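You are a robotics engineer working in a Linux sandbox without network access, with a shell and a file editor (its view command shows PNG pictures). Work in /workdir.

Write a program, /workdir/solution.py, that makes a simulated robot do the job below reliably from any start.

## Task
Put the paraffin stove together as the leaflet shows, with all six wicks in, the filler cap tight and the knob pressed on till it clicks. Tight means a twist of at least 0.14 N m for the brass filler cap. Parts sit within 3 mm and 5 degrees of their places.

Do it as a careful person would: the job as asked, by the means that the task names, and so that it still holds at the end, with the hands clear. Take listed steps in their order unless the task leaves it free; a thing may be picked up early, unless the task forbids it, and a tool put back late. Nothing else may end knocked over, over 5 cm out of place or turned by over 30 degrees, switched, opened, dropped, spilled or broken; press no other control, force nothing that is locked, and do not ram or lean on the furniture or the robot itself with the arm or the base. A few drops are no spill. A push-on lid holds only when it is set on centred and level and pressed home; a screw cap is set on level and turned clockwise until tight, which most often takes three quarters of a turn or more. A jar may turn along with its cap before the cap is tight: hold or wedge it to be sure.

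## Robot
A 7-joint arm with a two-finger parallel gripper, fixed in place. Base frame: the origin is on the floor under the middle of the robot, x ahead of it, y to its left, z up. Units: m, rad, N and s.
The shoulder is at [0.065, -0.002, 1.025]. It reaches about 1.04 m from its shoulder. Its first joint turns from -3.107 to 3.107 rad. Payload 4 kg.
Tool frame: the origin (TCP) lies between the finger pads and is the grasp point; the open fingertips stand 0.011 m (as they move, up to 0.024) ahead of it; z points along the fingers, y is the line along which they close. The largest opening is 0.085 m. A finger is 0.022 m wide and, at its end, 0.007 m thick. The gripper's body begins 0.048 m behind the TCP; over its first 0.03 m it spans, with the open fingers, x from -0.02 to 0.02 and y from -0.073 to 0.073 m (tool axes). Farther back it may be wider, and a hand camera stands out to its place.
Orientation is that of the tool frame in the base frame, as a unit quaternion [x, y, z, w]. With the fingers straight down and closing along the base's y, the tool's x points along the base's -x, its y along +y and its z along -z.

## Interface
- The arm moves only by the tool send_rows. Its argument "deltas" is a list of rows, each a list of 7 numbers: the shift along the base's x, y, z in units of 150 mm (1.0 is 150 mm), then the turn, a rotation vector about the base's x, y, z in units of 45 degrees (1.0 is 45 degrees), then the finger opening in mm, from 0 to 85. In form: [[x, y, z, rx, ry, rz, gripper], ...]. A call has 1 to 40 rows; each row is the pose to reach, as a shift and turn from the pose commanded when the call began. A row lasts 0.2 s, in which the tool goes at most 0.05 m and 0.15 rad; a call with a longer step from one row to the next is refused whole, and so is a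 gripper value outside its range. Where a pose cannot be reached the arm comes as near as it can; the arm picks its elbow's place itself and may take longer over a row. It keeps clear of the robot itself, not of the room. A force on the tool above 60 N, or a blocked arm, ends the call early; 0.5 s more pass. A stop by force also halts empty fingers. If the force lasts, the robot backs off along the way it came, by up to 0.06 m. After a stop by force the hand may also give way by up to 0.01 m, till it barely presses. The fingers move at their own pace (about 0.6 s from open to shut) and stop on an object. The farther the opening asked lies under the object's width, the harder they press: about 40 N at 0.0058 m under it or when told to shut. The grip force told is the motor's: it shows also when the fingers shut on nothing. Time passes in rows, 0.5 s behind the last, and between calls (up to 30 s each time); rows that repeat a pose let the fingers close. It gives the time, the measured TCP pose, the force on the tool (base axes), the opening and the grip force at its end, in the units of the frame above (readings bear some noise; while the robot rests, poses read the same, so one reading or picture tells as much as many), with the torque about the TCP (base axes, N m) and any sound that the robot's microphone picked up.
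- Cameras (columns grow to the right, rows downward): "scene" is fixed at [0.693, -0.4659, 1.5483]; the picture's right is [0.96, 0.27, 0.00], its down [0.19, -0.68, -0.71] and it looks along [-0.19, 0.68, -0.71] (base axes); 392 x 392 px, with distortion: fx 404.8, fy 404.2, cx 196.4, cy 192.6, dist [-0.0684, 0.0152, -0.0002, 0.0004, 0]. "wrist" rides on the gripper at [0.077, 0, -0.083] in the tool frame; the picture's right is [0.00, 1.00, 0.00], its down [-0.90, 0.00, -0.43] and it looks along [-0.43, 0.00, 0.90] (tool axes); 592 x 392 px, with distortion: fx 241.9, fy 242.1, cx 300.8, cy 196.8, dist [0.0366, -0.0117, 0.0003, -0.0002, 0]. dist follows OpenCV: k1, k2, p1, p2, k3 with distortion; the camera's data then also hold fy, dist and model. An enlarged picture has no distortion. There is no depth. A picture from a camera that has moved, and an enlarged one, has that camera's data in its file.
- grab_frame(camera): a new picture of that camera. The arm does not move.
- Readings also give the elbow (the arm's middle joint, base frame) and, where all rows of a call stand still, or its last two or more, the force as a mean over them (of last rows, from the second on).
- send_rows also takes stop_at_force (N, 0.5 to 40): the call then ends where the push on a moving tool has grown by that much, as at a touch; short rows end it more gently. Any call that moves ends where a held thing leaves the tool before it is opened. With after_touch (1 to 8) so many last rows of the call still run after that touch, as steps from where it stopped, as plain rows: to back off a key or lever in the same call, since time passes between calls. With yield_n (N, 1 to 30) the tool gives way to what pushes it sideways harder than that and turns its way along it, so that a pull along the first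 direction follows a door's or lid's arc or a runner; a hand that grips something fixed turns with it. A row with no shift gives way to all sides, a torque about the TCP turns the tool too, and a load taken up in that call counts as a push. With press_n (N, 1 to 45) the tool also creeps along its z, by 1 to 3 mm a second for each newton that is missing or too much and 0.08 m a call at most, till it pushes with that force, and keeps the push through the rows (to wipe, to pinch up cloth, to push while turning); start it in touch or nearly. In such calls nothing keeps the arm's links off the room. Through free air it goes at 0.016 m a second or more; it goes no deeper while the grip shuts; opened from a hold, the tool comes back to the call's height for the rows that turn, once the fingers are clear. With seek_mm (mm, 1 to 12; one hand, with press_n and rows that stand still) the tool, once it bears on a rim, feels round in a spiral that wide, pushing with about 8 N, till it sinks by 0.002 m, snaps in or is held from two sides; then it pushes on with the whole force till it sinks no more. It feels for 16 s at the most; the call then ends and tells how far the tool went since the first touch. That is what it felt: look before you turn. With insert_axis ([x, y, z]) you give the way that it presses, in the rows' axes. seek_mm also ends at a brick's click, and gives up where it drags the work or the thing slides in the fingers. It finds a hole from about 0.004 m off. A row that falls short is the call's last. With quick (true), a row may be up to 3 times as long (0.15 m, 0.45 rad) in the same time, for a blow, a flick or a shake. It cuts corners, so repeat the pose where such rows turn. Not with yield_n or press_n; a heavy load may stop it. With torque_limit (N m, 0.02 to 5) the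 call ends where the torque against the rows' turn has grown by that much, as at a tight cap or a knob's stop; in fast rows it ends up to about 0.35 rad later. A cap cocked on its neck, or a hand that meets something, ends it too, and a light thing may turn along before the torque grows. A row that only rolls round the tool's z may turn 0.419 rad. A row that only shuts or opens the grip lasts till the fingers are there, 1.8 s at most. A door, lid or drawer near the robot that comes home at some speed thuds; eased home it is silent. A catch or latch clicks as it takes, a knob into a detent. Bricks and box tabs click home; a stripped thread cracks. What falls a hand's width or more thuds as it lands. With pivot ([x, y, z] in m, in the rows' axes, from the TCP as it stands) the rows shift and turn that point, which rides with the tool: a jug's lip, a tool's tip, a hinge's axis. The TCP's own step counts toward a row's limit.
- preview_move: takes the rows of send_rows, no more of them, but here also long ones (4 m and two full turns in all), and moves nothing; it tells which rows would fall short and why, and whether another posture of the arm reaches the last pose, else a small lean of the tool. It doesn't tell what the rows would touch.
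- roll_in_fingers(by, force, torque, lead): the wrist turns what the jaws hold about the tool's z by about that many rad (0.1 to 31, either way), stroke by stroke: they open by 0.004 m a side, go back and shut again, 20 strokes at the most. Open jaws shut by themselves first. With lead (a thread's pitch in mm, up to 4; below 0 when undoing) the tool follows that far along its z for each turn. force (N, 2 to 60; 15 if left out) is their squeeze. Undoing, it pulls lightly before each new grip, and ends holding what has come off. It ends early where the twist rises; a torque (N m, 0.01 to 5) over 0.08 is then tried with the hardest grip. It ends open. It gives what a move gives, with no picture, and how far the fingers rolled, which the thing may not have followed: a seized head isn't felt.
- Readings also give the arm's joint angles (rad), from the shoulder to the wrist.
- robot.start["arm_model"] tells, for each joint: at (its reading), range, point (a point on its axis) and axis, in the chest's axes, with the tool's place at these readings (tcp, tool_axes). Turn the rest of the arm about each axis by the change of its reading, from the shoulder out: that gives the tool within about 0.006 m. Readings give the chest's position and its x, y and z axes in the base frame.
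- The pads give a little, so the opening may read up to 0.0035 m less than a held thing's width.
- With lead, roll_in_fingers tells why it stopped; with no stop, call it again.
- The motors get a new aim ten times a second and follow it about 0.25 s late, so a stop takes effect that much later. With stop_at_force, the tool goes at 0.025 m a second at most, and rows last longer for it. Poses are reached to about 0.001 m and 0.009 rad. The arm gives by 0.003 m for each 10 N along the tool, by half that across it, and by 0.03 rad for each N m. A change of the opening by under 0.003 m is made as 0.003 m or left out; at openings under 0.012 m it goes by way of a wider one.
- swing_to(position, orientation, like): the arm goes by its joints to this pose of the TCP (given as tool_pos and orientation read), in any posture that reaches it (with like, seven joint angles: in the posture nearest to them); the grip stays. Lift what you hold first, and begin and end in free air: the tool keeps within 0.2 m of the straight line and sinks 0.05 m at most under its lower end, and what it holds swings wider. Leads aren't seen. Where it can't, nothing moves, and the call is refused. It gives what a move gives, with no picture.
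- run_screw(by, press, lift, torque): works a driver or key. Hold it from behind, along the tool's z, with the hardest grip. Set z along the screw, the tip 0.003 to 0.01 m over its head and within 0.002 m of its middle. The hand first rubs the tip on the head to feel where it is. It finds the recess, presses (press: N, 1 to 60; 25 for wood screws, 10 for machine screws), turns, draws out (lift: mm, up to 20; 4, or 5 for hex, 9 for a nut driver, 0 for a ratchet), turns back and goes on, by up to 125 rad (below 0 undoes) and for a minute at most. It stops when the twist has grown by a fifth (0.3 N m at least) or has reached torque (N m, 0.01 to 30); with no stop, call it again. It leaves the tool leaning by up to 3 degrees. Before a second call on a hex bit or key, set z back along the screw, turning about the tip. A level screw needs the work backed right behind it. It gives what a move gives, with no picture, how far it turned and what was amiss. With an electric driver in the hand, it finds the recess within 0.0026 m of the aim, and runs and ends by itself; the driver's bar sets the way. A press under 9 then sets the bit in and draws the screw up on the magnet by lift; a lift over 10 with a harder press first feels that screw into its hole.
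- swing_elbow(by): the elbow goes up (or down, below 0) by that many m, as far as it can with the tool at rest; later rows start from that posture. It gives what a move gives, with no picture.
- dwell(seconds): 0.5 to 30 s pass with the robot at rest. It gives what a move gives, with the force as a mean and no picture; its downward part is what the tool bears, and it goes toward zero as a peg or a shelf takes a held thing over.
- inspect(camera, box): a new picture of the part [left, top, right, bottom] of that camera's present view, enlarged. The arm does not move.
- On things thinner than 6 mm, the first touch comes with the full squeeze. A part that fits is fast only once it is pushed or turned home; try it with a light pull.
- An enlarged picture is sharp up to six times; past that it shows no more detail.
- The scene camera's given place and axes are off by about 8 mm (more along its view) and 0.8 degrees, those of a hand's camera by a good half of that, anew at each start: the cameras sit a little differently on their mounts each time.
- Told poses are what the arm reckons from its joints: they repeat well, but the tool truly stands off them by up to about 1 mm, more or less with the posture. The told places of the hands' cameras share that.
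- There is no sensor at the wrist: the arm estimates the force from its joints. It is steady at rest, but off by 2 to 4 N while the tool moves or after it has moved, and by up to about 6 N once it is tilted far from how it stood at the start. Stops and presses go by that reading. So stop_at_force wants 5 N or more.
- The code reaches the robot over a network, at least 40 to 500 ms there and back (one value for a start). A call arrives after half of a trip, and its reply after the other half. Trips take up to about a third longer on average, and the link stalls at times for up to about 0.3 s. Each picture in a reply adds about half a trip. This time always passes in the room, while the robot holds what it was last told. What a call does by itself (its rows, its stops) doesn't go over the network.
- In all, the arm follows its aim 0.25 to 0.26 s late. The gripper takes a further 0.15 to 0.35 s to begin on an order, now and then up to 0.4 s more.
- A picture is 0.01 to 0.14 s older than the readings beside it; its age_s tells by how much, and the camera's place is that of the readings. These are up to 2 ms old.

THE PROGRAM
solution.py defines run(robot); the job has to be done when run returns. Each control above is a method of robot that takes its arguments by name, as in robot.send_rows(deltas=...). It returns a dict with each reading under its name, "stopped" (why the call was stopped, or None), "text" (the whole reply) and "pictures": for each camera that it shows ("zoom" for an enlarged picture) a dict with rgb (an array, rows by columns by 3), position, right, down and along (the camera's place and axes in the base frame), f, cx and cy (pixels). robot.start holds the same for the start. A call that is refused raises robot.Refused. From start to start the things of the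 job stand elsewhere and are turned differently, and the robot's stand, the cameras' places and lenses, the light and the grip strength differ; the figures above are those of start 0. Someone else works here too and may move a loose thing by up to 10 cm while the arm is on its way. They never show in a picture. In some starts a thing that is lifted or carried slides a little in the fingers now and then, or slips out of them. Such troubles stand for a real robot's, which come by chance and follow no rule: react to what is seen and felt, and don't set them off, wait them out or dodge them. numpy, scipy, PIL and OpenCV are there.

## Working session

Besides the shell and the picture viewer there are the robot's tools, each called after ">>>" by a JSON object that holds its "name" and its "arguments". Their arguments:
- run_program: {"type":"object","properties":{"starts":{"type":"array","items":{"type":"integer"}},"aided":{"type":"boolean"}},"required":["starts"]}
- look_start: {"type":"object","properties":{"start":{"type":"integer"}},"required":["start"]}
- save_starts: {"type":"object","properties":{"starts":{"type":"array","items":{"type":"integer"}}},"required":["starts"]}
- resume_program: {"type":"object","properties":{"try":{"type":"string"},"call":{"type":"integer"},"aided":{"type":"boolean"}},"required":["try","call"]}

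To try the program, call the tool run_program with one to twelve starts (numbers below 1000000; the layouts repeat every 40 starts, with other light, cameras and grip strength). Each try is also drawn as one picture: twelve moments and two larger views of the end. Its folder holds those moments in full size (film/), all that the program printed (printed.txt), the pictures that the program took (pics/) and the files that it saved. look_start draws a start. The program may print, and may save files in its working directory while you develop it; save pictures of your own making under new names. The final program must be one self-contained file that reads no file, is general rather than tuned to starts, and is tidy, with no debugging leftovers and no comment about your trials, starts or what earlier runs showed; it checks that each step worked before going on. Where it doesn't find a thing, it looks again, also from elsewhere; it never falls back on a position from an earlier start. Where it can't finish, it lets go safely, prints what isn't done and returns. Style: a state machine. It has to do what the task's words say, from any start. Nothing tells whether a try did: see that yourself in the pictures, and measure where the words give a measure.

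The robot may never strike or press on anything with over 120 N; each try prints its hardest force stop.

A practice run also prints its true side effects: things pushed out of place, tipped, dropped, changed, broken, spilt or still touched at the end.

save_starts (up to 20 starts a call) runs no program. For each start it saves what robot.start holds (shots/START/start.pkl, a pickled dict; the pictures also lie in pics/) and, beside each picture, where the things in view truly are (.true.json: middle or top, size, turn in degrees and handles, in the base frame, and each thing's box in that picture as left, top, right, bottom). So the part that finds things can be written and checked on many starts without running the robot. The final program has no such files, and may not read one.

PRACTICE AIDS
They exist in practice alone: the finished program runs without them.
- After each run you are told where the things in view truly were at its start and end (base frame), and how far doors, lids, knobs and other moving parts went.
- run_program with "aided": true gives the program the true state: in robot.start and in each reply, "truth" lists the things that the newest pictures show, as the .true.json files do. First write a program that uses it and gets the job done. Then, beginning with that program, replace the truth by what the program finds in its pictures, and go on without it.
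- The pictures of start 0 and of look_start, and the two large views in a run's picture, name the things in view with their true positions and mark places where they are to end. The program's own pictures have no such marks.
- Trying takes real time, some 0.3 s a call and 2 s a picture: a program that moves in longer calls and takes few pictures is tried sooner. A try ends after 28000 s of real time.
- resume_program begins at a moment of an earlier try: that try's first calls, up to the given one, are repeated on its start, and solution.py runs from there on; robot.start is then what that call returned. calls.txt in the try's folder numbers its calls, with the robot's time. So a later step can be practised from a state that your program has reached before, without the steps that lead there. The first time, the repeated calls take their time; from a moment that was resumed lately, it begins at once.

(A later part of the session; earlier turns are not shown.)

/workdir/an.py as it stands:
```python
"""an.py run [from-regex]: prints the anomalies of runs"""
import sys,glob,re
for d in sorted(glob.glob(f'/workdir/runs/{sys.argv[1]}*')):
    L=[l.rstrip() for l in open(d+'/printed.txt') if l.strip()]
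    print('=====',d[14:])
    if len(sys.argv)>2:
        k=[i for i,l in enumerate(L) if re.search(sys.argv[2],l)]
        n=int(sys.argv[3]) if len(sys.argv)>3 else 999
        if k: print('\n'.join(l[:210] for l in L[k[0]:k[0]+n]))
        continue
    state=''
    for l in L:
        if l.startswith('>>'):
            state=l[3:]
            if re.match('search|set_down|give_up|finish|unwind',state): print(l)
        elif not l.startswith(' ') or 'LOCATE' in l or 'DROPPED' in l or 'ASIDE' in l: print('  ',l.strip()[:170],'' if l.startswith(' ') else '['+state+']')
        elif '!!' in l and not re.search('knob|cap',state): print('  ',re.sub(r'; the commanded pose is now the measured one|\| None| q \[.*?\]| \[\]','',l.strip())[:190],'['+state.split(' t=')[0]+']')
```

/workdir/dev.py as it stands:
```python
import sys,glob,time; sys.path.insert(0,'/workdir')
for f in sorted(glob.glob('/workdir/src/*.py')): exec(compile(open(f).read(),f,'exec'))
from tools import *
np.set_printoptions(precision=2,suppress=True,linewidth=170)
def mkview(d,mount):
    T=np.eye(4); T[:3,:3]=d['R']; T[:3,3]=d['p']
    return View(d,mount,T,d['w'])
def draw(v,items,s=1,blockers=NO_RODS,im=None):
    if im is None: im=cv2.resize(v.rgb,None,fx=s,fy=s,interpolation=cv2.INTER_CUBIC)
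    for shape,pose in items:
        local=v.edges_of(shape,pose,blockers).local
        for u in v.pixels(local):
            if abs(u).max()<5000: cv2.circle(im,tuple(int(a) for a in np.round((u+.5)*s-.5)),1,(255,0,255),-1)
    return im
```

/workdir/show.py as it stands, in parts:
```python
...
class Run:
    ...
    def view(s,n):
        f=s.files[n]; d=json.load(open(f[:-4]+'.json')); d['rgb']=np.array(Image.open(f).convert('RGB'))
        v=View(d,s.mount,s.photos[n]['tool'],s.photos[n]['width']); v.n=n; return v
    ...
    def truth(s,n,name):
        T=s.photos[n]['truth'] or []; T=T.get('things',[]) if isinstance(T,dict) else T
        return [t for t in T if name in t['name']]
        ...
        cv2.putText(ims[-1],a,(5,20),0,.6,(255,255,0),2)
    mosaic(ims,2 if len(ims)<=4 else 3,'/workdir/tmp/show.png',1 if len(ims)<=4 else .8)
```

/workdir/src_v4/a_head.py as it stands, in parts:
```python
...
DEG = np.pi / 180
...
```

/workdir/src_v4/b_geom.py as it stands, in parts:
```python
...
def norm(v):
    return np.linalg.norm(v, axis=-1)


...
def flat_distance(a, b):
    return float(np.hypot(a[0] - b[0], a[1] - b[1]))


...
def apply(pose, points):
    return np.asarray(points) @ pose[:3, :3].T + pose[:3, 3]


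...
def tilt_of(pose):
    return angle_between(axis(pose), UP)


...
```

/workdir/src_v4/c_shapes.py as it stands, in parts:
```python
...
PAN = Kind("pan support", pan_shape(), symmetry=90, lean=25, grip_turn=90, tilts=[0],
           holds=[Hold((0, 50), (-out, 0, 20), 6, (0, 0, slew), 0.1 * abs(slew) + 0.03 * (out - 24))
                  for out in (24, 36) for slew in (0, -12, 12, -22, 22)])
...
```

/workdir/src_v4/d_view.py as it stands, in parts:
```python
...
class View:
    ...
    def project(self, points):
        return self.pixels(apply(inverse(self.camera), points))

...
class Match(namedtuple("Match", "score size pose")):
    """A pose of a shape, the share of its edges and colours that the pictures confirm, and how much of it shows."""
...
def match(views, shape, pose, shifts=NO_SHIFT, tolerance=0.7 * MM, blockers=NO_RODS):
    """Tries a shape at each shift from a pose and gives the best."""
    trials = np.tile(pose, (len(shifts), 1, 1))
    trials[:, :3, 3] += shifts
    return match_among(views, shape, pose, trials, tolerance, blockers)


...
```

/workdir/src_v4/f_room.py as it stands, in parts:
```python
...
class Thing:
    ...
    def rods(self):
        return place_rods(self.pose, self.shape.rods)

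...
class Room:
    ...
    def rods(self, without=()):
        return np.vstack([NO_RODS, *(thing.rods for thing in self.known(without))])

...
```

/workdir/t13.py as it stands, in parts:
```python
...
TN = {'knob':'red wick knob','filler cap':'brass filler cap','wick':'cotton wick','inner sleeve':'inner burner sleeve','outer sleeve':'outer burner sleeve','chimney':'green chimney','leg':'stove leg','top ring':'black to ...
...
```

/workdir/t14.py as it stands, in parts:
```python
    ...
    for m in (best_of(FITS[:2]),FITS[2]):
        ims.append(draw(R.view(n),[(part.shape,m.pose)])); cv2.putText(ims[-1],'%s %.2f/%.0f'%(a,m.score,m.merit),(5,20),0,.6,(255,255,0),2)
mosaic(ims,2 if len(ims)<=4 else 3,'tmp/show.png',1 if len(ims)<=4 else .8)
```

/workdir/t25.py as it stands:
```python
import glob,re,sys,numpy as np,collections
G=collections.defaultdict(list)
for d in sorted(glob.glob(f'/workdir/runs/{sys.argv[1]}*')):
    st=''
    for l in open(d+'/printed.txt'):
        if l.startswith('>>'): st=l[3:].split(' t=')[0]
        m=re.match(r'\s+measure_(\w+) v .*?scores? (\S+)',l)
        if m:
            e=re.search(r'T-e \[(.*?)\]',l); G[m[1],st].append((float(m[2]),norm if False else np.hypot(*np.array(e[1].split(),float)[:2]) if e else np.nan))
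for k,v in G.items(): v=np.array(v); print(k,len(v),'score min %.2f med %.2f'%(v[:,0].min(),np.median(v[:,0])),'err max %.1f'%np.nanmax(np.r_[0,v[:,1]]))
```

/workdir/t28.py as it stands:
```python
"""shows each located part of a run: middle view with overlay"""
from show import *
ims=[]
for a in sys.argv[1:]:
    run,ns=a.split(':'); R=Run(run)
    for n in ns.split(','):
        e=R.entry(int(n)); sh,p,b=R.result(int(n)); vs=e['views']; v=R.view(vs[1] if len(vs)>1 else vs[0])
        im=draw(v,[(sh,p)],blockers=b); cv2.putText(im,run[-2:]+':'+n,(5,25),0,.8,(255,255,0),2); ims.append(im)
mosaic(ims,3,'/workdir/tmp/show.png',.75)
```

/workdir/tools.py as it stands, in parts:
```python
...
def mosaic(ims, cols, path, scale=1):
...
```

```bash
cd /workdir; for s in 10 12 14 15; do grep '^>>' runs/024_start$s/printed.txt | tail -1; ls runs/024_start$s/pics/*_zoom.png | wc -l; ls -l --time-style=full-iso runs/024_start$s/log.pkl | cut -c 30-70; done; grep '^>>' runs/021_start0/printed.txt | tail -1;  python an.py 024_start15 'choose_part inner' 42 | cut -c1-170; python t28.py 024_start15:123,124,128,134 024_start15:126,127 
```

```text
>> finish  t=4136 cpu=1633 call=1851
765
295 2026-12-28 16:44:55.533540575 +0000 r
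>> finish  t=4112 cpu=3223 call=1600
586
365 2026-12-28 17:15:11.057606931 +0000 r
>> finish  t=4912 cpu=2133 call=1861
700
137 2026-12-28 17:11:17.185598383 +0000 r
>> finish  t=4244 cpu=6611 call=1577
575
127 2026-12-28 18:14:51.897737808 +0000 r
>> finish  t=759 cpu=155 call=439
===== 024_start15
>> choose_part inner sleeve t=957 cpu=577 call=373
>> approach inner sleeve t=957 cpu=577 call=373
      grip cost 0.26 (10, 0, 0, 0) rel -11 pitch 10 roll 0 crowd 0.0 (630.4 105.0 0.0) tilt 0.0 dir 0 yaw 0.0
      measure_loose v [120] score 0.83 (630.2 103.8 -0.1) tilt 0.0 dir 0 yaw 0.0 | T-e [ 0.8 -0.8 -0.8] tilt 0 yaw -55.0
      measure_loose v [121] score 0.83 (630.1 103.6 -0.1) tilt 0.0 dir 0 yaw 0.0 | T-e [ 0.9 -0.6 -0.7] tilt 0 yaw -55.0
>> take_hold inner sleeve t=964 cpu=578 call=377
>> carry inner sleeve t=970 cpu=578 call=380
      setting cost 0.04 seat rel 6 pitch 10 roll -0 (546.9 393.0 85.0) tilt 0.0 dir -128 yaw 45.1
   !!  | thud | F [ 0.6 -2.4 -0.4] w 59.3 tcp [644.5 157.1 877.2] q [ 0.2  0.7 -0.1  1.4  0.1  0.9 -0.2] []
   DROPPED on purpose at [644.5 157.1 877.2]
carry: dropped on purpose
>> recover inner sleeve t=975 cpu=578 call=383
   !!  | thud | F [ 0.6 -2.4 -0.4] w 59.3 tcp [644.5 157.1 877.3] q [ 0.2  0.7 -0.1  1.4  0.1  0.9 -0.2] []
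>> search inner sleeve t=981 cpu=578 call=386
      measure_stove v [122] scores 0.79 (547.0 393.1 0.0) tilt 0.0 dir 0 yaw -44.9 | T-e [ 1.2 -0.3 -0.9] tilt 0 yaw -45.0
      locate v [123, 124, 125] LOCATE inner sleeve score 0.41 size 215 (558.5 101.7 23.0) tilt 90.2 dir -134 yaw -44.7 | T-e [ 363.4 -591.3 -740.8] tilt 90 yaw -132.0
>> approach inner sleeve t=1002 cpu=844 call=396
      grip cost 4.52 (55, 1, 0, 1) rel -142 pitch -35 roll 21 crowd 0.0 (558.5 101.7 23.0) tilt 90.2 dir -134 yaw -44.7
      measure_loose v [126] score 0.13 (556.0 94.1 23.0) tilt 90.2 dir -136 yaw -46.3 | T-e [ 366.6 -584.3 -740.8] tilt 90 yaw -132.0
approach: the inner sleeve is not where it was
>> recover inner sleeve t=1038 cpu=845 call=398
>> search inner sleeve t=1045 cpu=845 call=401
      measure_stove v [127] scores 0.79 (547.3 392.8 0.0) tilt 0.0 dir 0 yaw -44.9 | T-e [ 1.  -0.  -0.9] tilt 0 yaw -45.0
      locate v [128, 129, 130] LOCATE inner sleeve score 0.40 size 232 (502.7 149.1 27.6) tilt 90.6 dir -135 yaw -45.4 | T-e [ 419.4 -638.8 -745.1] tilt 90 yaw -132.0
>> approach inner sleeve t=1074 cpu=1097 call=413
      grip cost 5.10 (55, 1, 0, 1) rel -150 pitch -36 roll 30 crowd 0.0 (502.7 149.1 27.6) tilt 90.6 dir -135 yaw -45.4
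      measure_loose v [131] score 0.21 (496.0 146.8 27.6) tilt 90.6 dir -134 yaw -45.0 | T-e [ 426.  -636.4 -745.1] tilt 90 yaw -132.0
      measure_loose v [132] score 0.21 (487.6 154.3 27.5) tilt 90.6 dir -134 yaw -44.9 | T-e [ 434.3 -643.8 -745.1] tilt 90 yaw -132.0
>> take_hold inner sleeve t=1113 cpu=1099 call=418
take_hold: the fingers did not close on the inner sleeve
>> recover inner sleeve t=1119 cpu=1099 call=421
>> search inner sleeve t=1126 cpu=1099 call=424
      measure_stove v [133] scores 0.79 (546.8 392.9 0.0) tilt 0.0 dir 0 yaw -44.8 | T-e [ 1.4 -0.1 -0.9] tilt 0 yaw -45.0
      locate v [134, 135, 136] LOCATE inner sleeve score 0.38 size 232 (466.4 187.8 32.2) tilt 96.4 dir -134 yaw -50.1 | T-e [ 455.2 -677.3 -746.7] tilt 90 yaw -132.0
>> approach inner sleeve t=1153 cpu=1353 call=435
      grip cost 11.80 (85, 1, 0, 0) rel -155 pitch -12 roll 15 crowd 0.0 (466.4 187.8 32.2) tilt 96.4 dir -134 yaw -50.1
      measure_loose v [137] score 0.23 (470.9 179.6 32.2) tilt 96.4 dir -134 yaw -50.1 | T-e [ 450.7 -669.  -746.7] tilt 90 yaw -132.0
      measure_loose v [138] score 0.20 (474.7 173.5 32.2) tilt 96.4 dir -132 yaw -48.2 | T-e [ 446.2 -662.3 -746.7] tilt 90 yaw -132.0
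approach: the inner sleeve is not where it was
>> recover inner sleeve t=1191 cpu=1356 call=439
>> search inner sleeve t=1198 cpu=1356 call=442
      measure_stove v [139] scores 0.79 (546.9 392.9 0.0) tilt 0.0 dir 0 yaw -44.8 | T-e [ 1.3 -0.2 -0.9] tilt 0 yaw -45.0
```

```bash
cd /workdir; for d in runs/01[6-9]* runs/02*; do a=$(grep -c "has left the fingers" $d/printed.txt); b=$(grep -c "!!.*left the tool" $d/printed.txt); [ $a != 0 -o $b != 0 ] && echo $d $a $b; done; grep -h "left the tool" runs/01[6-9]*/printed.txt runs/02*/printed.txt | cut -c1-30 | sort | uniq -c; grep -B12 "left the tool" runs/024_start14/printed.txt | grep -E "left the|grip cost|setting|>> carry" | cut -c1-200; grep -i -m3 "slid\|slip" runs/024_start14/calls.txt; tail -5 runs/024_start14/calls.txt | cut -c1-200
```

```text
runs/016_start2 0 1
runs/017_start0 0 1
runs/017_start3 0 1
runs/017_start9 0 2
runs/018_start3 0 2
runs/018_start5 0 1
runs/018_start9 0 1
runs/020_start2 4 4
runs/021_start0 1 1
runs/021_start5 1 1
runs/021_start7 1 1
runs/021_start8 1 1
runs/024_start14 3 3
runs/024_start15 0 1
      4    !! stopped in row 10: the h
      1    !! stopped in row 11: the h
      3    !! stopped in row 12: the h
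      1    !! stopped in row 16: the h
      1    !! stopped in row 20: the h
      1    !! stopped in row 22: the h
      2    !! stopped in row 5: the he
      2    !! stopped in row 6: the he
      1    !! stopped in row 7: the he
      5    !! stopped in row 8: the he
      grip cost 0.06 (10, 0, 0, 0) rel -3 pitch 10 roll 0 crowd 0.0 (272.9 670.4 -0.1) tilt 0.0 dir 0 yaw 0.0
>> carry chimney t=2134 cpu=1126 call=698
      setting cost 0.04 seat rel -7 pitch 10 roll 0 (480.4 388.5 85.0) tilt 0.0 dir -155 yaw -32.3
   !! stopped in row 7: the held thing left the tool; the commanded pose is now the measured one | None | F [ 3.5 -0.8 -0.9] w 0.0 tcp [280.2 611.  985.9] q [ 1.1  0.8 -0.3  1.   0.2  1.3 -0.2] []
>> carry leg t=2698 cpu=1212 call=959
      setting cost 18.60 ASIDE rel -84 pitch -41 roll -12 (479.2 259.3 8.8) tilt 90.0 dir -66 yaw 23.6
      grip cost 2.90 (45, 1, 0, 2) rel -85 pitch -44 roll -6 crowd 0.0 (478.7 259.0 7.3) tilt 89.5 dir -66 yaw 18.7
>> carry leg t=2738 cpu=1214 call=973
      setting cost 1.02 seat rel -71 pitch 45 roll -0 (400.7 413.4 55.0) tilt 0.0 dir -152 yaw -17.2
   !! stopped in row 5: the held thing left the tool; the commanded pose is now the measured one | None | F [ 5.6 -1.2  0.3] w 0.0 tcp [521.  150.9 811.6] q [ 0.1  0.9  0.3  1.6 -0.9  1.3 -0.4] []
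      grip cost 3.62 (55, 1, 0, 2) rel 75 pitch -35 roll 7 crowd 0.0 (395.8 246.9 8.9) tilt 90.0 dir 127 yaw 37.2
>> carry leg t=2826 cpu=1231 call=1005
      setting cost 1.56 seat rel 84 pitch 55 roll -0 (498.4 308.2 55.0) tilt 0.0 dir 112 yaw -2.3
   !! stopped in row 10: the held thing left the tool; the commanded pose is now the measured one | thud | F [ 1.4  0.2 -1.5] w 0.0 tcp [322.7 341.5 865. ] q [ 1.3  0.7 -0.   1.7  0.6  1.1  0.5] []
1858 4905.6 s send_rows
1859 4907.7 s send_rows
1860 4908.1 s inspect
1861 4911.8 s send_rows
1862 4914.7 s send_rows
```

```bash
cd /workdir; python an.py 024_start10 'call=781' 75 | grep -v "measure_stove\|measure_loose\|>> take_hold\|>> recover" | cut -c1-175
```

```text
===== 024_start10
>> choose_part leg t=1946 cpu=912 call=781
>> approach leg t=1946 cpu=912 call=781
      grip cost 0.45 (20, 0, 0, 0) rel 16 pitch 20 roll 0 crowd 0.0 (335.7 439.3 5.0) tilt 0.0 dir 0 yaw 134.6
>> carry leg t=1956 cpu=913 call=788
      setting cost 0.16 seat rel -10 pitch 20 roll -0 (604.3 452.9 55.0) tilt 0.0 dir -177 yaw 89.5
   !!  | thud | F [ 0.9  0.5 -0.8] w 31.1 tcp [ 482.9  560.7 1082.3] q [ 1.   0.8  0.3  0.7 -0.2  1.4 -0. ] []
   DROPPED on purpose at [ 482.8  560.6 1082.4]
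carry: dropped on purpose
>> search leg t=1968 cpu=913 call=794
      locate v [271, 272, 273] LOCATE leg score 0.55 size 208 (606.2 496.2 9.0) tilt 90.0 dir 163 yaw 73.3 | T-e [12.2 -7.2 -0.5] tilt 89 yaw 71.0
>> approach leg t=1985 cpu=919 call=803
      grip cost 11.52 (50, 1, 0, 2) rel 112 pitch -40 roll 3 crowd 0.0 (606.2 496.2 9.0) tilt 90.0 dir 163 yaw 73.3
>> carry leg t=2008 cpu=921 call=811
      setting cost 9.67 ASIDE rel 86 pitch -40 roll 15 (458.5 531.8 8.4) tilt 90.0 dir 150 yaw 60.0
      measure_held v [276] 0.33/13 0.35/15 0.44/19  change [-0.1  0.1 -1.1] 0.6deg w 11.5 | T-e [16.1 -5.1 -0.6] tilt 89 yaw 71.0
>> set_down leg t=2016 cpu=922 call=814
>> approach leg t=2031 cpu=922 call=818
      grip cost 14.15 (50, 1, 0, 2) rel 87 pitch -39 roll -0 crowd 0.0 (458.6 532.1 7.4) tilt 89.5 dir 150 yaw -26.8
>> carry leg t=2041 cpu=923 call=825
      setting cost 11.18 seat rel -72 pitch 50 roll -0 (604.7 452.5 69.0) tilt 0.0 dir -29 yaw 149.4
      measure_held v [279] 0.26/9 0.32/13 0.44/17  change [ 2.1  0.5 -0.2] 5.4deg w 11.5 | T-e [  0.2  -2.3 -11.1] tilt 170 yaw -37.0
>> line_up leg t=2058 cpu=925 call=830
      measure_held v [280] 0.35/14 0.39/17 0.42/18  change [-1.5  0.7 -0.1] 0.7deg w 11.5 | T-e [  2.   -0.8 -10.4] tilt 178 yaw -46.0
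      measure_held v [283] 0.30/12 0.34/12 0.47/19 SLID change [ 37.7 -18.1   1. ] 23.3deg w 11.5 | T-e [-11.7   6.7  -6.6] tilt 179 yaw -47.0
>> carry leg t=2066 cpu=927 call=837
      setting cost 1.88 seat rel -0 pitch 30 roll 3 (604.3 453.4 69.0) tilt 0.0 dir -118 yaw -150.5
      measure_held v [286] 0.42/16 0.43/18 0.45/19  change [-0.2  0.4 -0.1] 0.4deg w 11.5 | T-e [-15.8  -0.5  -3. ] tilt 163 yaw -22.0
>> line_up leg t=2078 cpu=928 call=842
      measure_held v [287] 0.39/15 0.49/20 0.43/19  change [0.3 0.5 0. ] 5.8deg w 11.5 | T-e [-10.9 -11.4  -1.1] tilt 157 yaw 23.0
   !! stopped in row 19: TOUCH | None | F [ 2.2  0.3 -0.1] w 11.5 tcp [ 592.6  445.8 1006.9] q [ 0.6  0.6 -0.3  1.3  0.3  0.8 -0.2] []
   !! stopped in row 4: TOUCH | None | F [ 2.   1.7 -1.5] w 11.5 tcp [ 592.9  444.7 1004.7] q [ 0.6  0.6 -0.3  1.3  0.3  0.8 -0.2] []
      measure_held v [291] 0.31/10 0.40/15 0.45/20  change [-0.8  3.8  0.1] 5.9deg w 11.5 | T-e [-20.8 -19.2   6.7] tilt 140 yaw 19.0
      measure_held v [296] 0.33/12 0.34/13 0.44/17  change [-1.1  1.2 -0.1] 1.1deg w 11.5 | T-e [-20.6 -18.3   7.3] tilt 139 yaw 18.0
      measure_held v [301] 0.27/9 0.38/14 0.45/20  change [-6.2  5.9 -0. ] 4.4deg w 11.5 | T-e [-19.4 -20.9   6.1] tilt 140 yaw 18.0
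>> carry leg t=2099 cpu=938 call=865
      setting cost 1.92 seat rel -4 pitch 30 roll 7 (608.8 449.5 69.0) tilt 0.0 dir -159 yaw -154.6
      measure_held v [305] 0.27/9 0.42/16 0.50/22  change [-3.8  3.6 -0.1] 3.2deg w 11.5 | T-e [-19.6 -20.    6.5] tilt 140 yaw 18.0
>> line_up leg t=2108 cpu=939 call=868
      measure_held v [306] 0.36/13 0.41/15 0.46/20  change [-2.   0.3 -0.2] 1.2deg w 11.5 | T-e [-21.9 -16.9   6.6] tilt 140 yaw 13.0
      measure_held v [309] 0.39/14 0.39/16 0.46/20  change [-1.6  2.1 -0. ] 1.4deg w 11.5 | T-e [-22.1 -17.6   6.4] tilt 141 yaw 15.0
      measure_held v [314] 0.36/12 0.35/12 0.47/21  change [-2.6  0.4 -0.2] 1.5deg w 11.5 | T-e [-21.7 -16.6   6.5] tilt 140 yaw 14.0
      measure_held v [319] 0.27/8 0.39/13 0.41/17  change [-6.4  4.2 -0.2] 4.1deg w 11.5 | T-e [-19.5 -18.6   6.7] tilt 141 yaw 15.0
      measure_held v [324] 0.26/8 0.35/13 0.45/19  change [1.7 6.3 0.4] 6.8deg w 11.5 | T-e [-22.7 -18.8   5.3] tilt 141 yaw 13.0
>> carry leg t=2130 cpu=951 call=896
      setting cost 1.40 seat rel 5 pitch 27 roll 5 (605.6 452.9 69.0) tilt 0.0 dir -159 yaw -151.1
      measure_held v [329] 0.34/13 0.28/8 0.45/20  change [-1.4  1.5 -0.1] 1.4deg w 11.5 | T-e [-22.5 -17.2   6.3] tilt 141 yaw 13.0
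>> carry leg t=2136 cpu=951 call=898
      setting cost 1.76 seat rel -0 pitch 30 roll 4 (605.6 452.9 69.0) tilt 0.0 dir -133 yaw -151.1
      measure_held v [330] 0.32/11 0.39/14 0.38/16  change [-7.1  0.3 -0.6] 4.0deg w 11.5 | T-e [-20.4 -16.8   6. ] tilt 141 yaw 13.0
>> line_up leg t=2140 cpu=952 call=901
      measure_held v [331] 0.37/14 0.34/12 0.50/22  change [-0.9  2.2  0. ] 1.4deg w 11.5 | T-e [-21. -19.   6.] tilt 140 yaw 18.0
>> carry leg t=2140 cpu=955 call=905
```

```bash
cd /workdir; cat > t30.py <<'E'
"""lists the locate cases of runs with the truth"""
from t13 import *
def locates(runs):
    for run in runs:
        R=Run(run)
        for e in R.log:
            if e['what']!='locate': continue
            room,part=R.room(e['snap']); T={}
            for n in e['views']:
                for t in R.truth(n,TN[part.kind.name]):
                    c=np.array(t['centre'])
                    if not any(norm(c-p.middle)<.008 for p in room.parts if p.pose is not None and p.kind is part.kind): T[tuple(np.round(c,2))]=t
            yield run[-2:]+':%d'%e['views'][0],R,e,room,part,list(T.values())
def verdict(part,found,T,place):
    c=None if found.pose is None else apply(found.pose,part.shape.middle)
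    if not T: return 'ABSENT'
    t=min(T,key=lambda t:norm(t['centre']-(c if c is not None and found.score>.3 else place)))
    return 'true d%.0f z%.0f t%d err %s'%(flat_distance(t['centre'],place)*1e3,(t['centre'][2]-.74)*1e3,t['tilt'],'%.0f'%(norm(t['centre']-c)*1e3) if c is not None else '-')
if __name__=='__main__':
    for name,R,e,room,part,T in locates(sys.argv[1:]):
        f=Match(*e['result']); v=verdict(part,f,T,e['args'][0]); ok='err' in v and v.split()[-1]!='-' and float(v.split()[-1])<4
        if not (ok and f.score>.5) and not (part.kind is PAN) and not (v=='ABSENT' and f.score<.25): print(name,part.kind.name[:7],'%.2f/%.0f'%(f.score,f.size),'t%.0f'%(tilt_of(f.pose)/DEG) if f.pose is not None else '',v,end=' || ')
E
python t30.py 024_start10 024_start12 024_start14 024_start15
```

```text
10:34 knob 0.80/165 t180 ABSENT || 10:60 wick 0.36/115 t1 true d42 z82 t0 err 1 || 10:141 wick 0.42/122 t0 true d55 z27 t0 err 1 || 10:194 inner s 0.57/294 t180 ABSENT || 10:221 chimney 0.19/299 t9 true d363 z59 t90 err 371 || 10:224 chimney 0.17/315 t10 true d363 z59 t90 err 374 || 10:227 chimney 0.16/234 t26 true d397 z59 t90 err 380 || 10:230 chimney 0.17/161 t44 true d359 z59 t90 err 408 || 10:233 chimney 0.33/51 t57 true d227 z59 t90 err 329 || 10:238 chimney 0.14/243 t79 true d303 z59 t90 err 313 || 10:241 chimney 0.16/314 t16 true d303 z59 t90 err 365 || 10:244 chimney 0.17/168 t64 true d397 z59 t90 err 346 || 10:247 chimney 0.24/96 t92 true d227 z59 t90 err 312 || 10:250 chimney 0.17/170 t90 true d359 z59 t90 err 410 || 10:271 leg 0.55/208 t90 true d82 z8 t89 err 14 || 10:356 leg 0.52/186 t44 true d75 z128 t136 err 11 || 10:382 leg 0.44/209 t90 true d189 z8 t89 err 188 || 10:389 leg 0.58/207 t90 true d90 z7 t89 err 14 || 10:484 leg 0.57/213 t90 true d61 z8 t89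 err 14 || 12:22 knob 0.67/123 t0 ABSENT || 12:69 wick 0.36/104 t1 true d48 z82 t0 err 2 || 12:86 wick 0.44/88 t132 true d117 z25 t143 err 5 || 12:96 wick 0.28/87 t1 true d40 z27 t0 err 2 || 12:99 wick 0.47/104 t140 true d103 z24 t141 err 2 || 12:115 wick 0.35/114 t1 true d42 z82 t1 err 1 || 12:132 wick 0.27/102 t0 true d38 z27 t0 err 62 || 12:135 wick 0.32/98 t8 true d39 z27 t0 err 5 || 12:141 wick 0.36/96 t0 true d4 z27 t0 err 1 || 12:147 wick 0.30/97 t0 true d1 z27 t0 err 1 || 12:153 wick 0.36/97 t0 true d2 z27 t0 err 1 || 12:169 wick 0.32/116 t0 true d41 z27 t0 err 1 || 12:186 inner s 0.59/181 t61 true d642 z-717 t90 err 1109 || 12:193 outer s 0.40/365 t11 true d249 z35 t180 err 303 || 12:199 outer s 0.61/200 t63 true d284 z35 t180 err 352 || 12:222 leg 0.44/202 t81 true d23 z8 t89 err 49 || 12:290 leg 0.71/162 t0 ABSENT || 12:300 top rin 0.26/139 t63 ABSENT || 12:303 top rin 0.28/125 t69 ABSENT || 12:312 top rin 0.28/32 t52 ABSENT || 14:23 knob 0.23/127 t112 true d223 z9 t0 err 245 || 14:26 knob 0.26/114 t119 true d223 z9 t0 err 347 || 14:29 knob 0.26/138 t116 true d274 z9 t0 err 221 || 14:72 wick 0.43/123 t0 true d28 z27 t0 err 1 || 14:86 wick 0.28/147 t90 true d1 z82 t0 err 156 || 14:89 wick 0.29/131 t88 true d1 z82 t0 err 155 || 14:92 wick 0.29/132 t86 true d83 z82 t0 err 150 || 14:95 wick 0.26/134 t72 true d129 z82 t0 err 37 || 14:98 wick 0.31/132 t100 true d211 z82 t0 err 185 || 14:200 outer s 0.31/207 t99 true d993 z-696 t90 err 1176 || 14:205 outer s 0.31/209 t91 true d917 z-696 t90 err 1226 || 14:212 chimney 0.16/385 t17 true d277 z47 t180 err 339 || 14:215 chimney 0.15/336 t12 true d277 z47 t180 err 346 || 14:218 chimney 0.14/306 t50 true d357 z47 t180 err 365 || 14:221 chimney 0.14/260 t25 true d376 z47 t180 err 368 || 14:230 chimney 0.65/266 t0 ABSENT ||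 14:338 leg 0.60/209 t90 true d91 z8 t89 err 11 || 14:394 top rin 0.42/131 t69 true d97 z102 t70 err 1 || 14:413 top rin 0.40/208 t38 true d58 z171 t37 err 2 || 14:443 top rin 0.38/218 t40 true d52 z174 t40 err 2 || 14:487 top rin 0.36/219 t36 true d59 z172 t36 err 1 || 15:22 knob 0.69/125 t87 ABSENT || 15:28 knob 0.66/141 t90 ABSENT || 15:42 wick 0.37/118 t0 true d38 z27 t0 err 1 || 15:59 wick 0.30/123 t0 true d37 z82 t0 err 2 || 15:76 wick 0.50/98 t147 true d85 z80 t147 err 3 || 15:87 wick 0.39/145 t90 true d30 z5 t90 err 2 || 15:93 wick 0.49/92 t1 true d56 z51 t0 err 2 || 15:123 inner s 0.41/215 t90 true d715 z-717 t90 err 1015 || 15:128 inner s 0.40/232 t91 true d694 z-717 t90 err 1067 || 15:134 inner s 0.38/232 t96 true d777 z-717 t90 err 1106 || 15:140 inner s 0.38/231 t93 true d807 z-717 t90 err 1085 || 15:145 inner s 0.36/230 t85 true d795 z-717 t90 err 1050 || 15:150 inner s 0.34/264 t90 true d734 z-717 t90 err 1012 || 15:156 inner s 0.34/233 t98 true d698 z-717 t90 err 1029 || 15:161 inner s 0.33/263 t90 true d719 z-717 t90 err 1000 || 15:167 inner s 0.36/233 t98 true d679 z-717 t90 err 1066 || 15:172 inner s 0.32/268 t171 true d756 z-717 t90 err 1120 || 15:178 inner s 0.43/230 t83 true d835 z-717 t90 err 1112 || 15:183 inner s 0.37/256 t90 true d771 z-717 t90 err 1110 || 15:188 inner s 0.34/284 t90 true d826 z-717 t90 err 1125 || 15:193 inner s 0.32/251 t116 true d847 z-717 t90 err 1078 || 15:198 inner s 0.34/230 t91 true d770 z-717 t90 err 1121 || 15:211 outer s 0.34/441 t0 true d1379 z-696 t90 err 1589 || 15:218 chimney 0.18/294 t8 true d303 z59 t90 err 313 || 15:221 chimney 0.19/315 t6 true d303 z59 t90 err 312 || 15:224 chimney 0.19/255 t19 true d321 z59 t90 err 315 || 15:227 chimney 0.20/136 t88 true d321 z59 t90 err 367 || 15:272 leg 0.68/198 t90 true d75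 z8 t89 err 5 || 15:333 top rin 0.21/106 t73 true d93 z102 t72 err 20 || 
```

```bash
cd /workdir; cat > t31.py <<'E'
"""crops of the three views of locate cases round the truth"""
from t30 import *
want=sys.argv[1].split(','); ims=[]
for name,R,e,room,part,T in locates(sorted({'024_start'+w.split(':')[0] for w in want})):
    if name not in want: continue
    f=Match(*e['result']); c=apply(f.pose,part.shape.middle)
    for n in e['views']:
        v=R.view(n); u=v.project(c).astype(int); h=int(float(sys.argv[2])); s=110/h
        im=cv2.resize(v.rgb,None,fx=s,fy=s,interpolation=cv2.INTER_CUBIC); im=np.pad(im,((400,400),(400,400),(0,0)))
        x,y=np.clip((u*s).astype(int)+400,110,np.array(im.shape[1::-1])-110); im=im[y-110:y+110,x-110:x+110].copy()
        m=match([v],part.shape,f.pose,blockers=room.rods()); cv2.putText(im,'%s %.2f/%.0f'%(name,m.score,m.size),(3,15),0,.5,(255,0,255),1); ims.append(im)
mosaic(ims,6,'/workdir/tmp/show.png',1)
E
python t31.py 10:60,10:141,12:96,12:141,12:169,15:59,15:87,12:86 40; python - <<'E'
import sys; sys.argv=['']; 
from show import *
R=Run('024_start12'); v=R.view(141); print(v.focal, v.size)
E
```

```text
414.2 [592 393]
```

View /workdir/tmp/show.png

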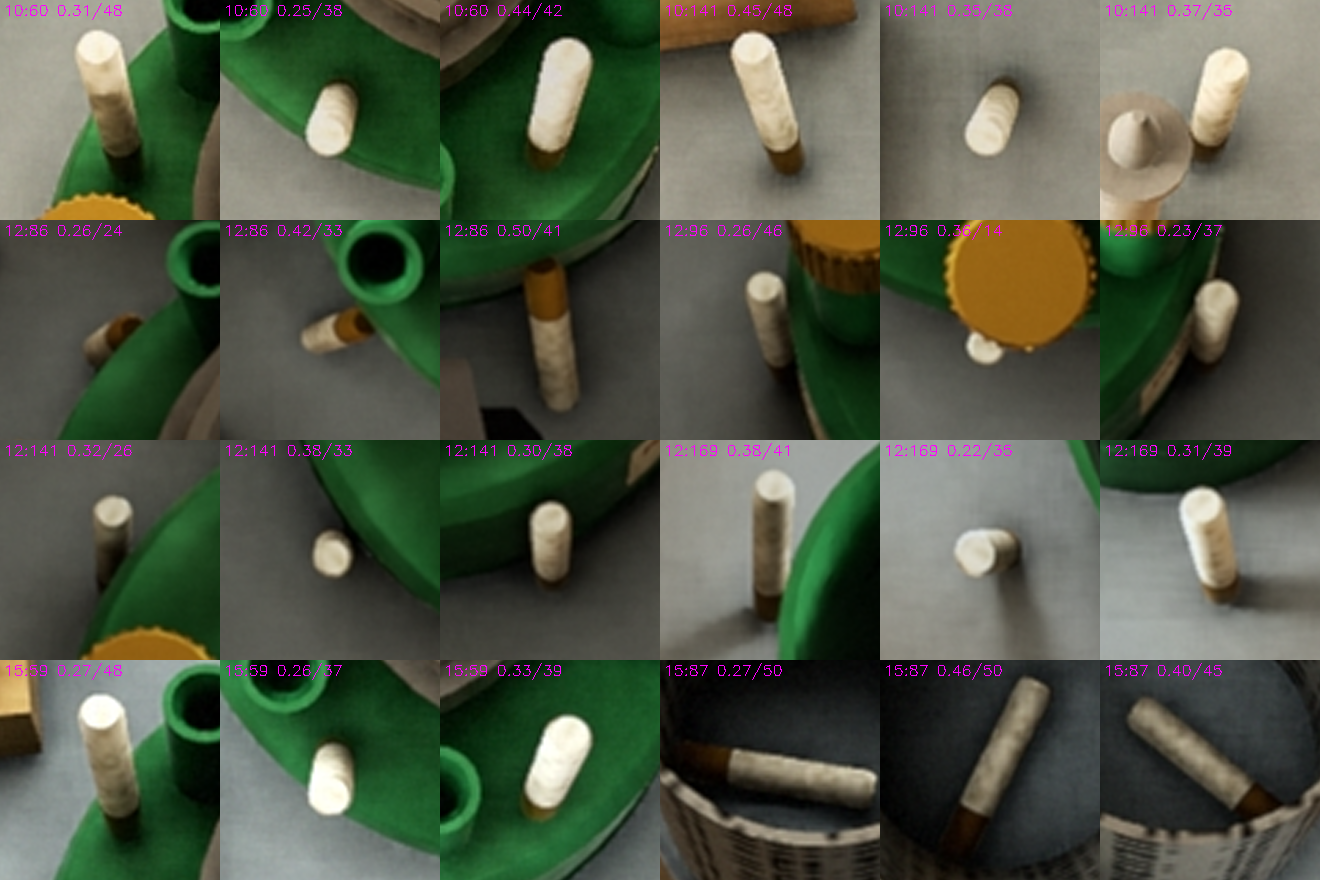

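```bash
cd /workdir; python an.py 024_start14 'call=196' 40 | grep -v "^>>" | cut -c1-175 | tail -22 | head -12; python t25.py 024 2>&1 | tail -40; python show.py 024_start14 84 84- 87 83
```

```text
      setting cost 0.35 seat rel 1 pitch 15 roll 0 (510.2 396.2 62.0) tilt 0.0 dir -134 yaw 162.8
   DROPPED on purpose at [279.6 372.4 902.6]
carry: dropped on purpose
      measure_stove v [71] scores 0.80 (480.0 389.0 0.0) tilt 0.0 dir 0 yaw -47.2 | T-e [-0.8  0.8 -0.3] tilt 0 yaw -48.0
      locate v [72, 73, 74] LOCATE wick score 0.43 size 123 (267.1 395.1 -0.0) tilt 0.0 dir 0 yaw 0.0 | T-e [-0.8  0.9 -0.3] tilt 0 yaw -44.0
      grip cost 0.67 (5, 0, 0, 0) rel -18 pitch 5 roll 0 crowd 0.0 (267.1 395.1 -0.0) tilt 0.0 dir 0 yaw 0.0
      measure_loose v [75] score 0.47 (268.0 394.7 -0.0) tilt 0.0 dir 0 yaw 0.0 | T-e [-1.8  1.3 -0.3] tilt 0 yaw -44.0
      measure_loose v [76] score 0.52 (268.0 395.4 -0.0) tilt 0.0 dir 0 yaw 0.0 | T-e [-1.8  0.6 -0.3] tilt 0 yaw -44.0
      setting cost 0.36 seat rel 1 pitch 5 roll -0 (512.2 396.3 62.0) tilt 0.0 dir 22 yaw -2.2
      measure_held v [77] 0.45/13 0.47/14 0.43/12  change [ 0.4 -0.7  0. ] 0.9deg w 9.9 | T-e [-1.6 -0.9 -1.1] tilt 1 yaw -44.0
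      measure_held v [78] 0.52/16 0.51/16 0.52/16  change [ 0.9 -1.1  0. ] 1.6deg w 9.9 | T-e [-0.8  0.2  0.7] tilt 1 yaw -46.0
      measure_stove v [79, 80] scores 0.72 (480.3 389.0 0.0) tilt 0.0 dir 0 yaw -47.4 | T-e [-1.   0.7 -0.3] tilt 0 yaw -48.0
('loose', 'approach knob') 14 score min 0.63 med 0.75 err max 2.1
('stove', 'search knob') 5 score min 0.82 med 0.84 err max 1.8
('loose', 'approach filler cap') 16 score min 0.70 med 0.74 err max 2.6
('stove', 'search filler cap') 4 score min 0.82 med 0.83 err max 1.3
('stove', 'line_up filler cap') 10 score min 0.74 med 0.78 err max 1.5
('seated', 'let_go filler cap') 3 score min 0.74 med 0.75 err max 1.4
('stove', 'tighten_cap filler cap') 3 score min 0.77 med 0.77 err max 1.4
('seated', 'tighten_cap filler cap') 3 score min 0.78 med 0.80 err max 1.6
('loose', 'approach wick') 111 score min 0.04 med 0.72 err max 24.9
('stove', 'search wick') 31 score min 0.73 med 0.77 err max 1.5
('stove', 'line_up wick') 31 score min 0.60 med 0.74 err max 1.3
('seated', 'let_go wick') 12 score min 0.58 med 0.62 err max 1.3
('loose', 'approach inner sleeve') 38 score min 0.06 med 0.31 err max 848.4
('stove', 'search inner sleeve') 18 score min 0.71 med 0.79 err max 1.5
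('loose', 'approach outer sleeve') 14 score min 0.08 med 0.64 err max 915.3
('stove', 'search outer sleeve') 7 score min 0.71 med 0.72 err max 1.5
('stove', 'line_up outer sleeve') 2 score min 0.66 med 0.70 err max 1.1
('seated', 'let_go outer sleeve') 1 score min 0.72 med 0.72 err max 0.3
('loose', 'approach chimney') 19 score min 0.02 med 0.71 err max 302.8
('stove', 'search chimney') 6 score min 0.52 med 0.67 err max 1.9
('stove', 'line_up chimney') 8 score min 0.20 med 0.57 err max 1.7
('seated', 'let_go chimney') 4 score min 0.57 med 0.58 err max 1.9
('loose', 'approach leg') 82 score min 0.00 med 0.67 err max 17.6
('stove', 'search leg') 23 score min 0.20 med 0.57 err max 5.1
('stove', 'line_up leg') 98 score min 0.19 med 0.49 err max 14.6
('seated', 'let_go leg') 11 score min 0.15 med 0.67 err max 187.0
('loose', 'approach top ring') 22 score min 0.29 med 0.58 err max 4.1
('stove', 'search top ring') 48 score min 0.10 med 0.12 err max 2.2
('loose', 'approach pan support') 91 score min 0.11 med 0.77 err max 16.6
('stove', 'search pan support') 121 score min 0.10 med 0.12 err max 2.9
('stove', 'line_up knob') 4 score min 0.63 med 0.67 err max 1.6
('seated', 'let_go knob') 2 score min 0.68 med 0.74 err max 1.3
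('stove', 'line_up pan support') 80 score min 0.20 med 0.46 err max 2.9
('seated', 'let_go pan support') 38 score min 0.34 med 0.80 err max 5.9
('stove', 'line_up inner sleeve') 10 score min 0.60 med 0.68 err max 1.4
('seated', 'let_go inner sleeve') 1 score min 0.80 med 0.80 err max 1.4
('stove', 'line_up top ring') 16 score min 0.03 med 0.45 err max 2.5
('seated', 'let_go top ring') 3 score min 0.06 med 0.14 err max 12.3
```

View /workdir/tmp/show.png

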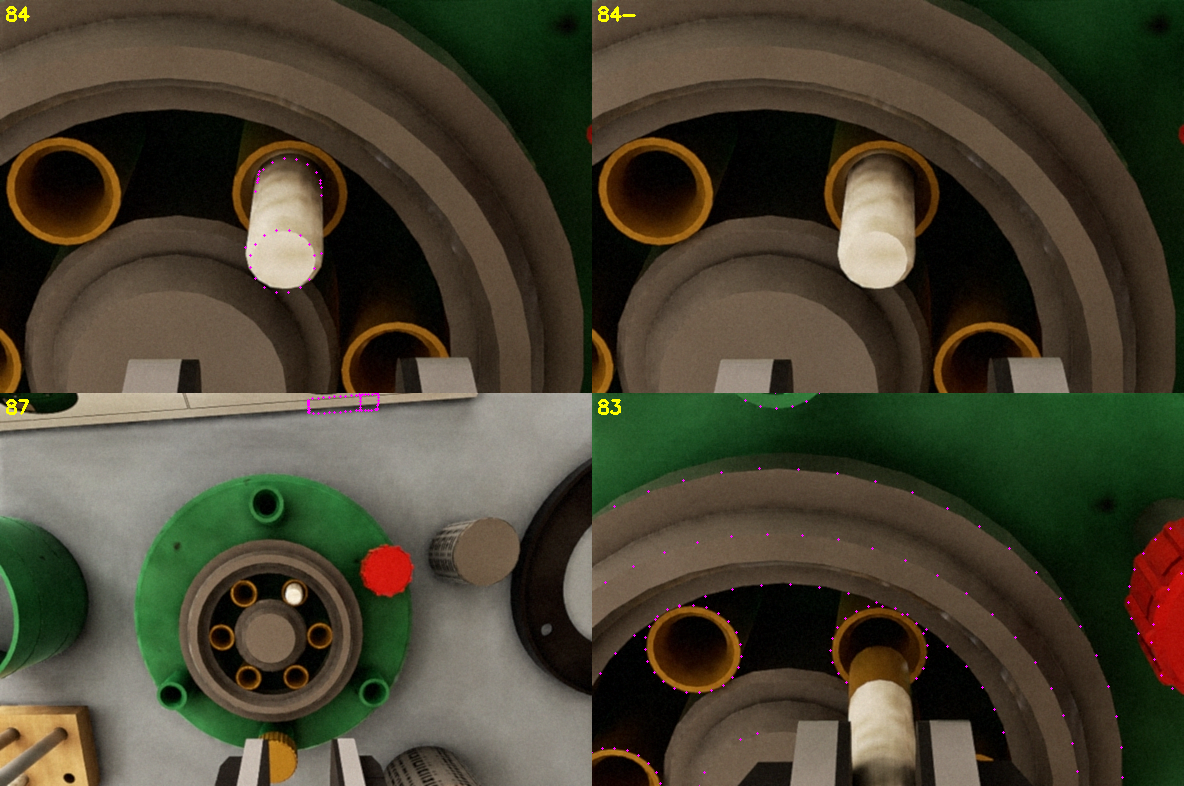

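```bash
cd /workdir; grep -h "measure_seated" runs/024_start14/printed.txt | head -8 | cut -c1-170; echo; grep -h -B1 "not seen on its seat" runs/024_*/printed.txt | grep measure_seated | grep -v "0.[78][0-9] off" | cut -c1-170; python an.py 024_start12 'call=736' 22 | grep -v "^>>" | cut -c1-175;  python an.py 024_start12 'call=372' 60 | grep -v "^>>\|measure_stove" | cut -c1-175 | sed -n 7,24p
```

```text
      measure_seated v [45] 0.68/23 0.70/22 score 0.68 off [-0.6 -0.4  0. ] tilt 0.1 yaw 0.0 | T-e [-1.1  0.7 -0.7] tilt 0 yaw 23.0
      measure_seated v [66] 0.79/34 0.77/33 score 0.79 off [-0.1  0.3  0. ] tilt 0.1 yaw 0.0 | T-e [-1.3  0.6  0.2] tilt 0 yaw -110.0
      measure_seated v [68] 0.78/34 0.78/34 score 0.78 off [ 0.1 -0.4 -3.4] tilt 0.2 yaw 0.0 | T-e [ 0.1  1.6 -0.4] tilt 0 yaw -112.0
      measure_seated v [84] 0.53/7 0.69/16 score 0.69 off [-2.7 -2.6  7.6] tilt 7.3 yaw 0.0 | T-e [-1.   0.8 -7.7] tilt 0 yaw -46.0
      measure_seated v [196] 0.80/65 0.80/65 score 0.80 off [ 0.  -0.6  0. ] tilt 0.2 yaw -0.0 | T-e [-1.3  0.6 -0.3] tilt 0 yaw 179.0
      measure_seated v [242] 0.59/65 0.60/68 score 0.59 off [ 1.2 -0.9 -0.1] tilt 0.5 yaw 0.0 | T-e [-1.5  1.2 -0.7] tilt 180 yaw -134.0
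      measure_seated v [263] 0.66/31 0.67/31 score 0.66 off [ 0.8 -0.2  0. ] tilt 0.1 yaw 0.0 | T-e [-0.6  0.4 -0.8] tilt 0 yaw -79.0
      measure_seated v [387] 0.67/30 0.66/30 score 0.67 off [-0.   0.1  0. ] tilt 0.4 yaw -0.0 | T-e [-0.8  0.1 -0.8] tilt 0 yaw -150.0

      measure_seated v [354] 0.08/-1 0.32/5 score 0.32 off [-0.8 -0.2 10. ] tilt 13.1 yaw 0.0 | T-e [-53.1 -33.1  -8.7] tilt 136 yaw -11.0
      measure_seated v [379] 0.06/-2 0.38/16 score 0.38 off [ 4.  -2.3 10.6] tilt 12.4 yaw 0.0 | T-e [-100.1  158.  -129.3] tilt 89 yaw -126.0
      measure_seated v [451] 0.15/2 0.31/7 score 0.15 off [ 4. -3.  0.] tilt 0.1 yaw 0.0 | T-e [ -67.9   17.5 -120.5] tilt 89 yaw -44.0
      measure_seated v [475] 0.57/25 0.64/31 score 0.57 off [-2.9  1.3 -0. ] tilt 0.2 yaw 0.0 | T-e [ 2.7 -1.5 -0.5] tilt 0 yaw -16.0
      measure_seated v [84] 0.53/7 0.69/16 score 0.69 off [-2.7 -2.6  7.6] tilt 7.3 yaw 0.0 | T-e [-1.   0.8 -7.7] tilt 0 yaw -46.0
      measure_seated v [410] 0.21/12 0.29/25 score 0.21 off [ 4.  -2.1 -0. ] tilt 0.1 yaw -0.6 | T-e [-12.    2.6 -17.6] tilt 29 yaw 74.0
      measure_seated v [438] 0.14/5 0.24/15 score 0.14 off [-3.1 -0.1 -0. ] tilt 0.2 yaw -0.1 | T-e [-10.3   6.6 -27.6] tilt 37 yaw 59.0
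      measure_seated v [484] 0.06/-5 0.12/2 score 0.06 off [-3.7  2.  -0. ] tilt 0.2 yaw 0.3 | T-e [ -4.9   1.7 -17.6] tilt 28 yaw -58.0
      measure_seated v [557] 0.34/32 0.45/46 score 0.34 off [-4.   3.2 -0. ] tilt 0.7 yaw 0.4 | T-e [ 4.7 -3.6 -6.8] tilt 0 yaw 46.0
===== 024_start12
      grip cost 0.37 (15, 0, 0, 0) rel -1 pitch 15 roll 0 crowd 0.0 (182.0 466.8 5.0) tilt 0.0 dir 0 yaw 134.5
      measure_loose v [244] score 0.79 (182.0 466.1 5.0) tilt 0.0 dir 0 yaw 134.5 | T-e [-0.3  0.2 -1.5] tilt 0 yaw -46.0
      measure_loose v [245] score 0.81 (182.1 466.5 5.0) tilt 0.0 dir 0 yaw 134.5 | T-e [-0.4 -0.2 -1.5] tilt 0 yaw -46.0
      setting cost 0.38 seat rel 48 pitch 15 roll 0 (465.4 304.8 55.0) tilt 0.0 dir 99 yaw 145.2
      measure_held v [246] 0.72/35 0.74/37 0.74/37  change [ 0.7 -0.3  0. ] 0.4deg w 17.5 | T-e [-0.6 -0.4 -0.8] tilt 2 yaw -40.0
   !!  | thud, thud | F [-2.   4.   0.1] w 32.1 tcp [ 341.4  272.6 1104.8] q [ 0.4  0.1 -0.2  1.6 -0.2  1.3  0.8] []
   DROPPED on purpose at [ 340.9  272.8 1104.8]
carry: dropped on purpose
      measure_stove v [247] scores 0.65 (451.0 385.3 0.0) tilt 0.0 dir 0 yaw -49.8 | T-e [ 0.3 -0.5 -1. ] tilt 0 yaw -50.0
      locate v [248, 249, 250] LOCATE leg score 0.71 size 191 (323.8 282.4 9.0) tilt 90.0 dir -43 yaw 47.1 | T-e [ 0.5 -0.1 -2.3] tilt 89 yaw -46.0
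      grip cost 2.73 (45, 1, 0, 1) rel -74 pitch -45 roll 0 crowd 0.1 (323.8 282.4 9.0) tilt 90.0 dir -43 yaw 47.1
      measure_loose v [251] score 0.63 (324.0 282.5 9.0) tilt 90.0 dir -43 yaw 47.1 | T-e [ 0.5 -0.2 -2.3] tilt 89 yaw -46.0
      measure_loose v [252] score 0.00 (324.0 282.5 9.0) tilt 90.0 dir -43 yaw 47.1 | T-e [ 0.5 -0.2 -2.3] tilt 89 yaw -46.0
approach: the leg is not where it was
   !!  | thud | F [-2.9  0.3 -0.7] w 23.2 tcp [370.2 357.7 932.1] q [ 0.9  0.4  0.   1.7  0.   0.9 -0. ] []
   DROPPED on purpose at [370.2 358.  932.4]
carry: dropped on purpose
      locate v [132, 133, 134] LOCATE wick score 0.27 size 102 (337.4 378.7 0.0) tilt 0.0 dir 0 yaw 0.0 | T-e [ 0.9  0.3 -1. ] tilt 0 yaw -81.0
      locate v [135, 136, 137] LOCATE wick score 0.32 size 98 (330.5 380.9 2.2) tilt 7.8 dir -21 yaw 0.1 | T-e [ 4.3 -0.6 -2.9] tilt 0 yaw -81.0
      grip cost 4.01 (20, 0, 0, 1) rel -55 pitch 13 roll -3 crowd 1.6 (330.5 380.9 2.2) tilt 7.8 dir -21 yaw 0.1
      measure_loose v [138] score 0.46 (330.4 380.6 2.2) tilt 7.8 dir -17 yaw 3.9 | T-e [ 4.3 -0.6 -2.9] tilt 0 yaw -81.0
      measure_loose v [139] score 0.26 (330.7 380.8 2.2) tilt 7.8 dir -17 yaw 4.1 | T-e [ 4.  -0.8 -2.9] tilt 0 yaw -81.0
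   !! stopped in row 9: TOUCH | None | F [-1.7  1.5 -0.6] w 23.2 tcp [332.7 378.4 816.8] q [ 1.2  0.6  0.2  1.9  0.1  0.5 -1.1] []
   !! stopped in row 3: TOUCH | None | F [-1.4  1.3  0.2] w 23.2 tcp [332.8 378.6 816.8] q [ 1.2  0.6  0.2  1.9  0.1  0.5 -1.1] []
take_hold: the hand met something
      locate v [141, 142, 143] LOCATE wick score 0.36 size 96 (337.5 378.8 0.0) tilt 0.0 dir 0 yaw 0.0 | T-e [ 0.8  0.2 -1. ] tilt 0 yaw -81.0
      grip cost 8.07 (15, 0, 0, 2) rel -55 pitch 15 roll 0 crowd 3.2 (337.5 378.8 0.0) tilt 0.0 dir 0 yaw 0.0
      measure_loose v [144] score 0.30 (337.4 378.7 0.0) tilt 0.0 dir 0 yaw 0.0 | T-e [ 0.9  0.3 -1. ] tilt 0 yaw -81.0
      measure_loose v [145] score 0.34 (337.2 378.5 0.0) tilt 0.0 dir 0 yaw 0.0 | T-e [ 1.1  0.5 -1. ] tilt 0 yaw -81.0
   !! stopped in row 9: TOUCH | None | F [-2.4  1.4  1.1] w 23.2 tcp [332.8 379.6 815.8] q [ 1.2  0.6  0.1  1.9  0.3  0.5 -1.4] []
   !! stopped in row 3: TOUCH | None | F [-2.4  1.9  0.6] w 23.2 tcp [332.7 379.9 815.7] q [ 1.2  0.6  0.1  1.9  0.3  0.5 -1.4] []
take_hold: the hand met something
```

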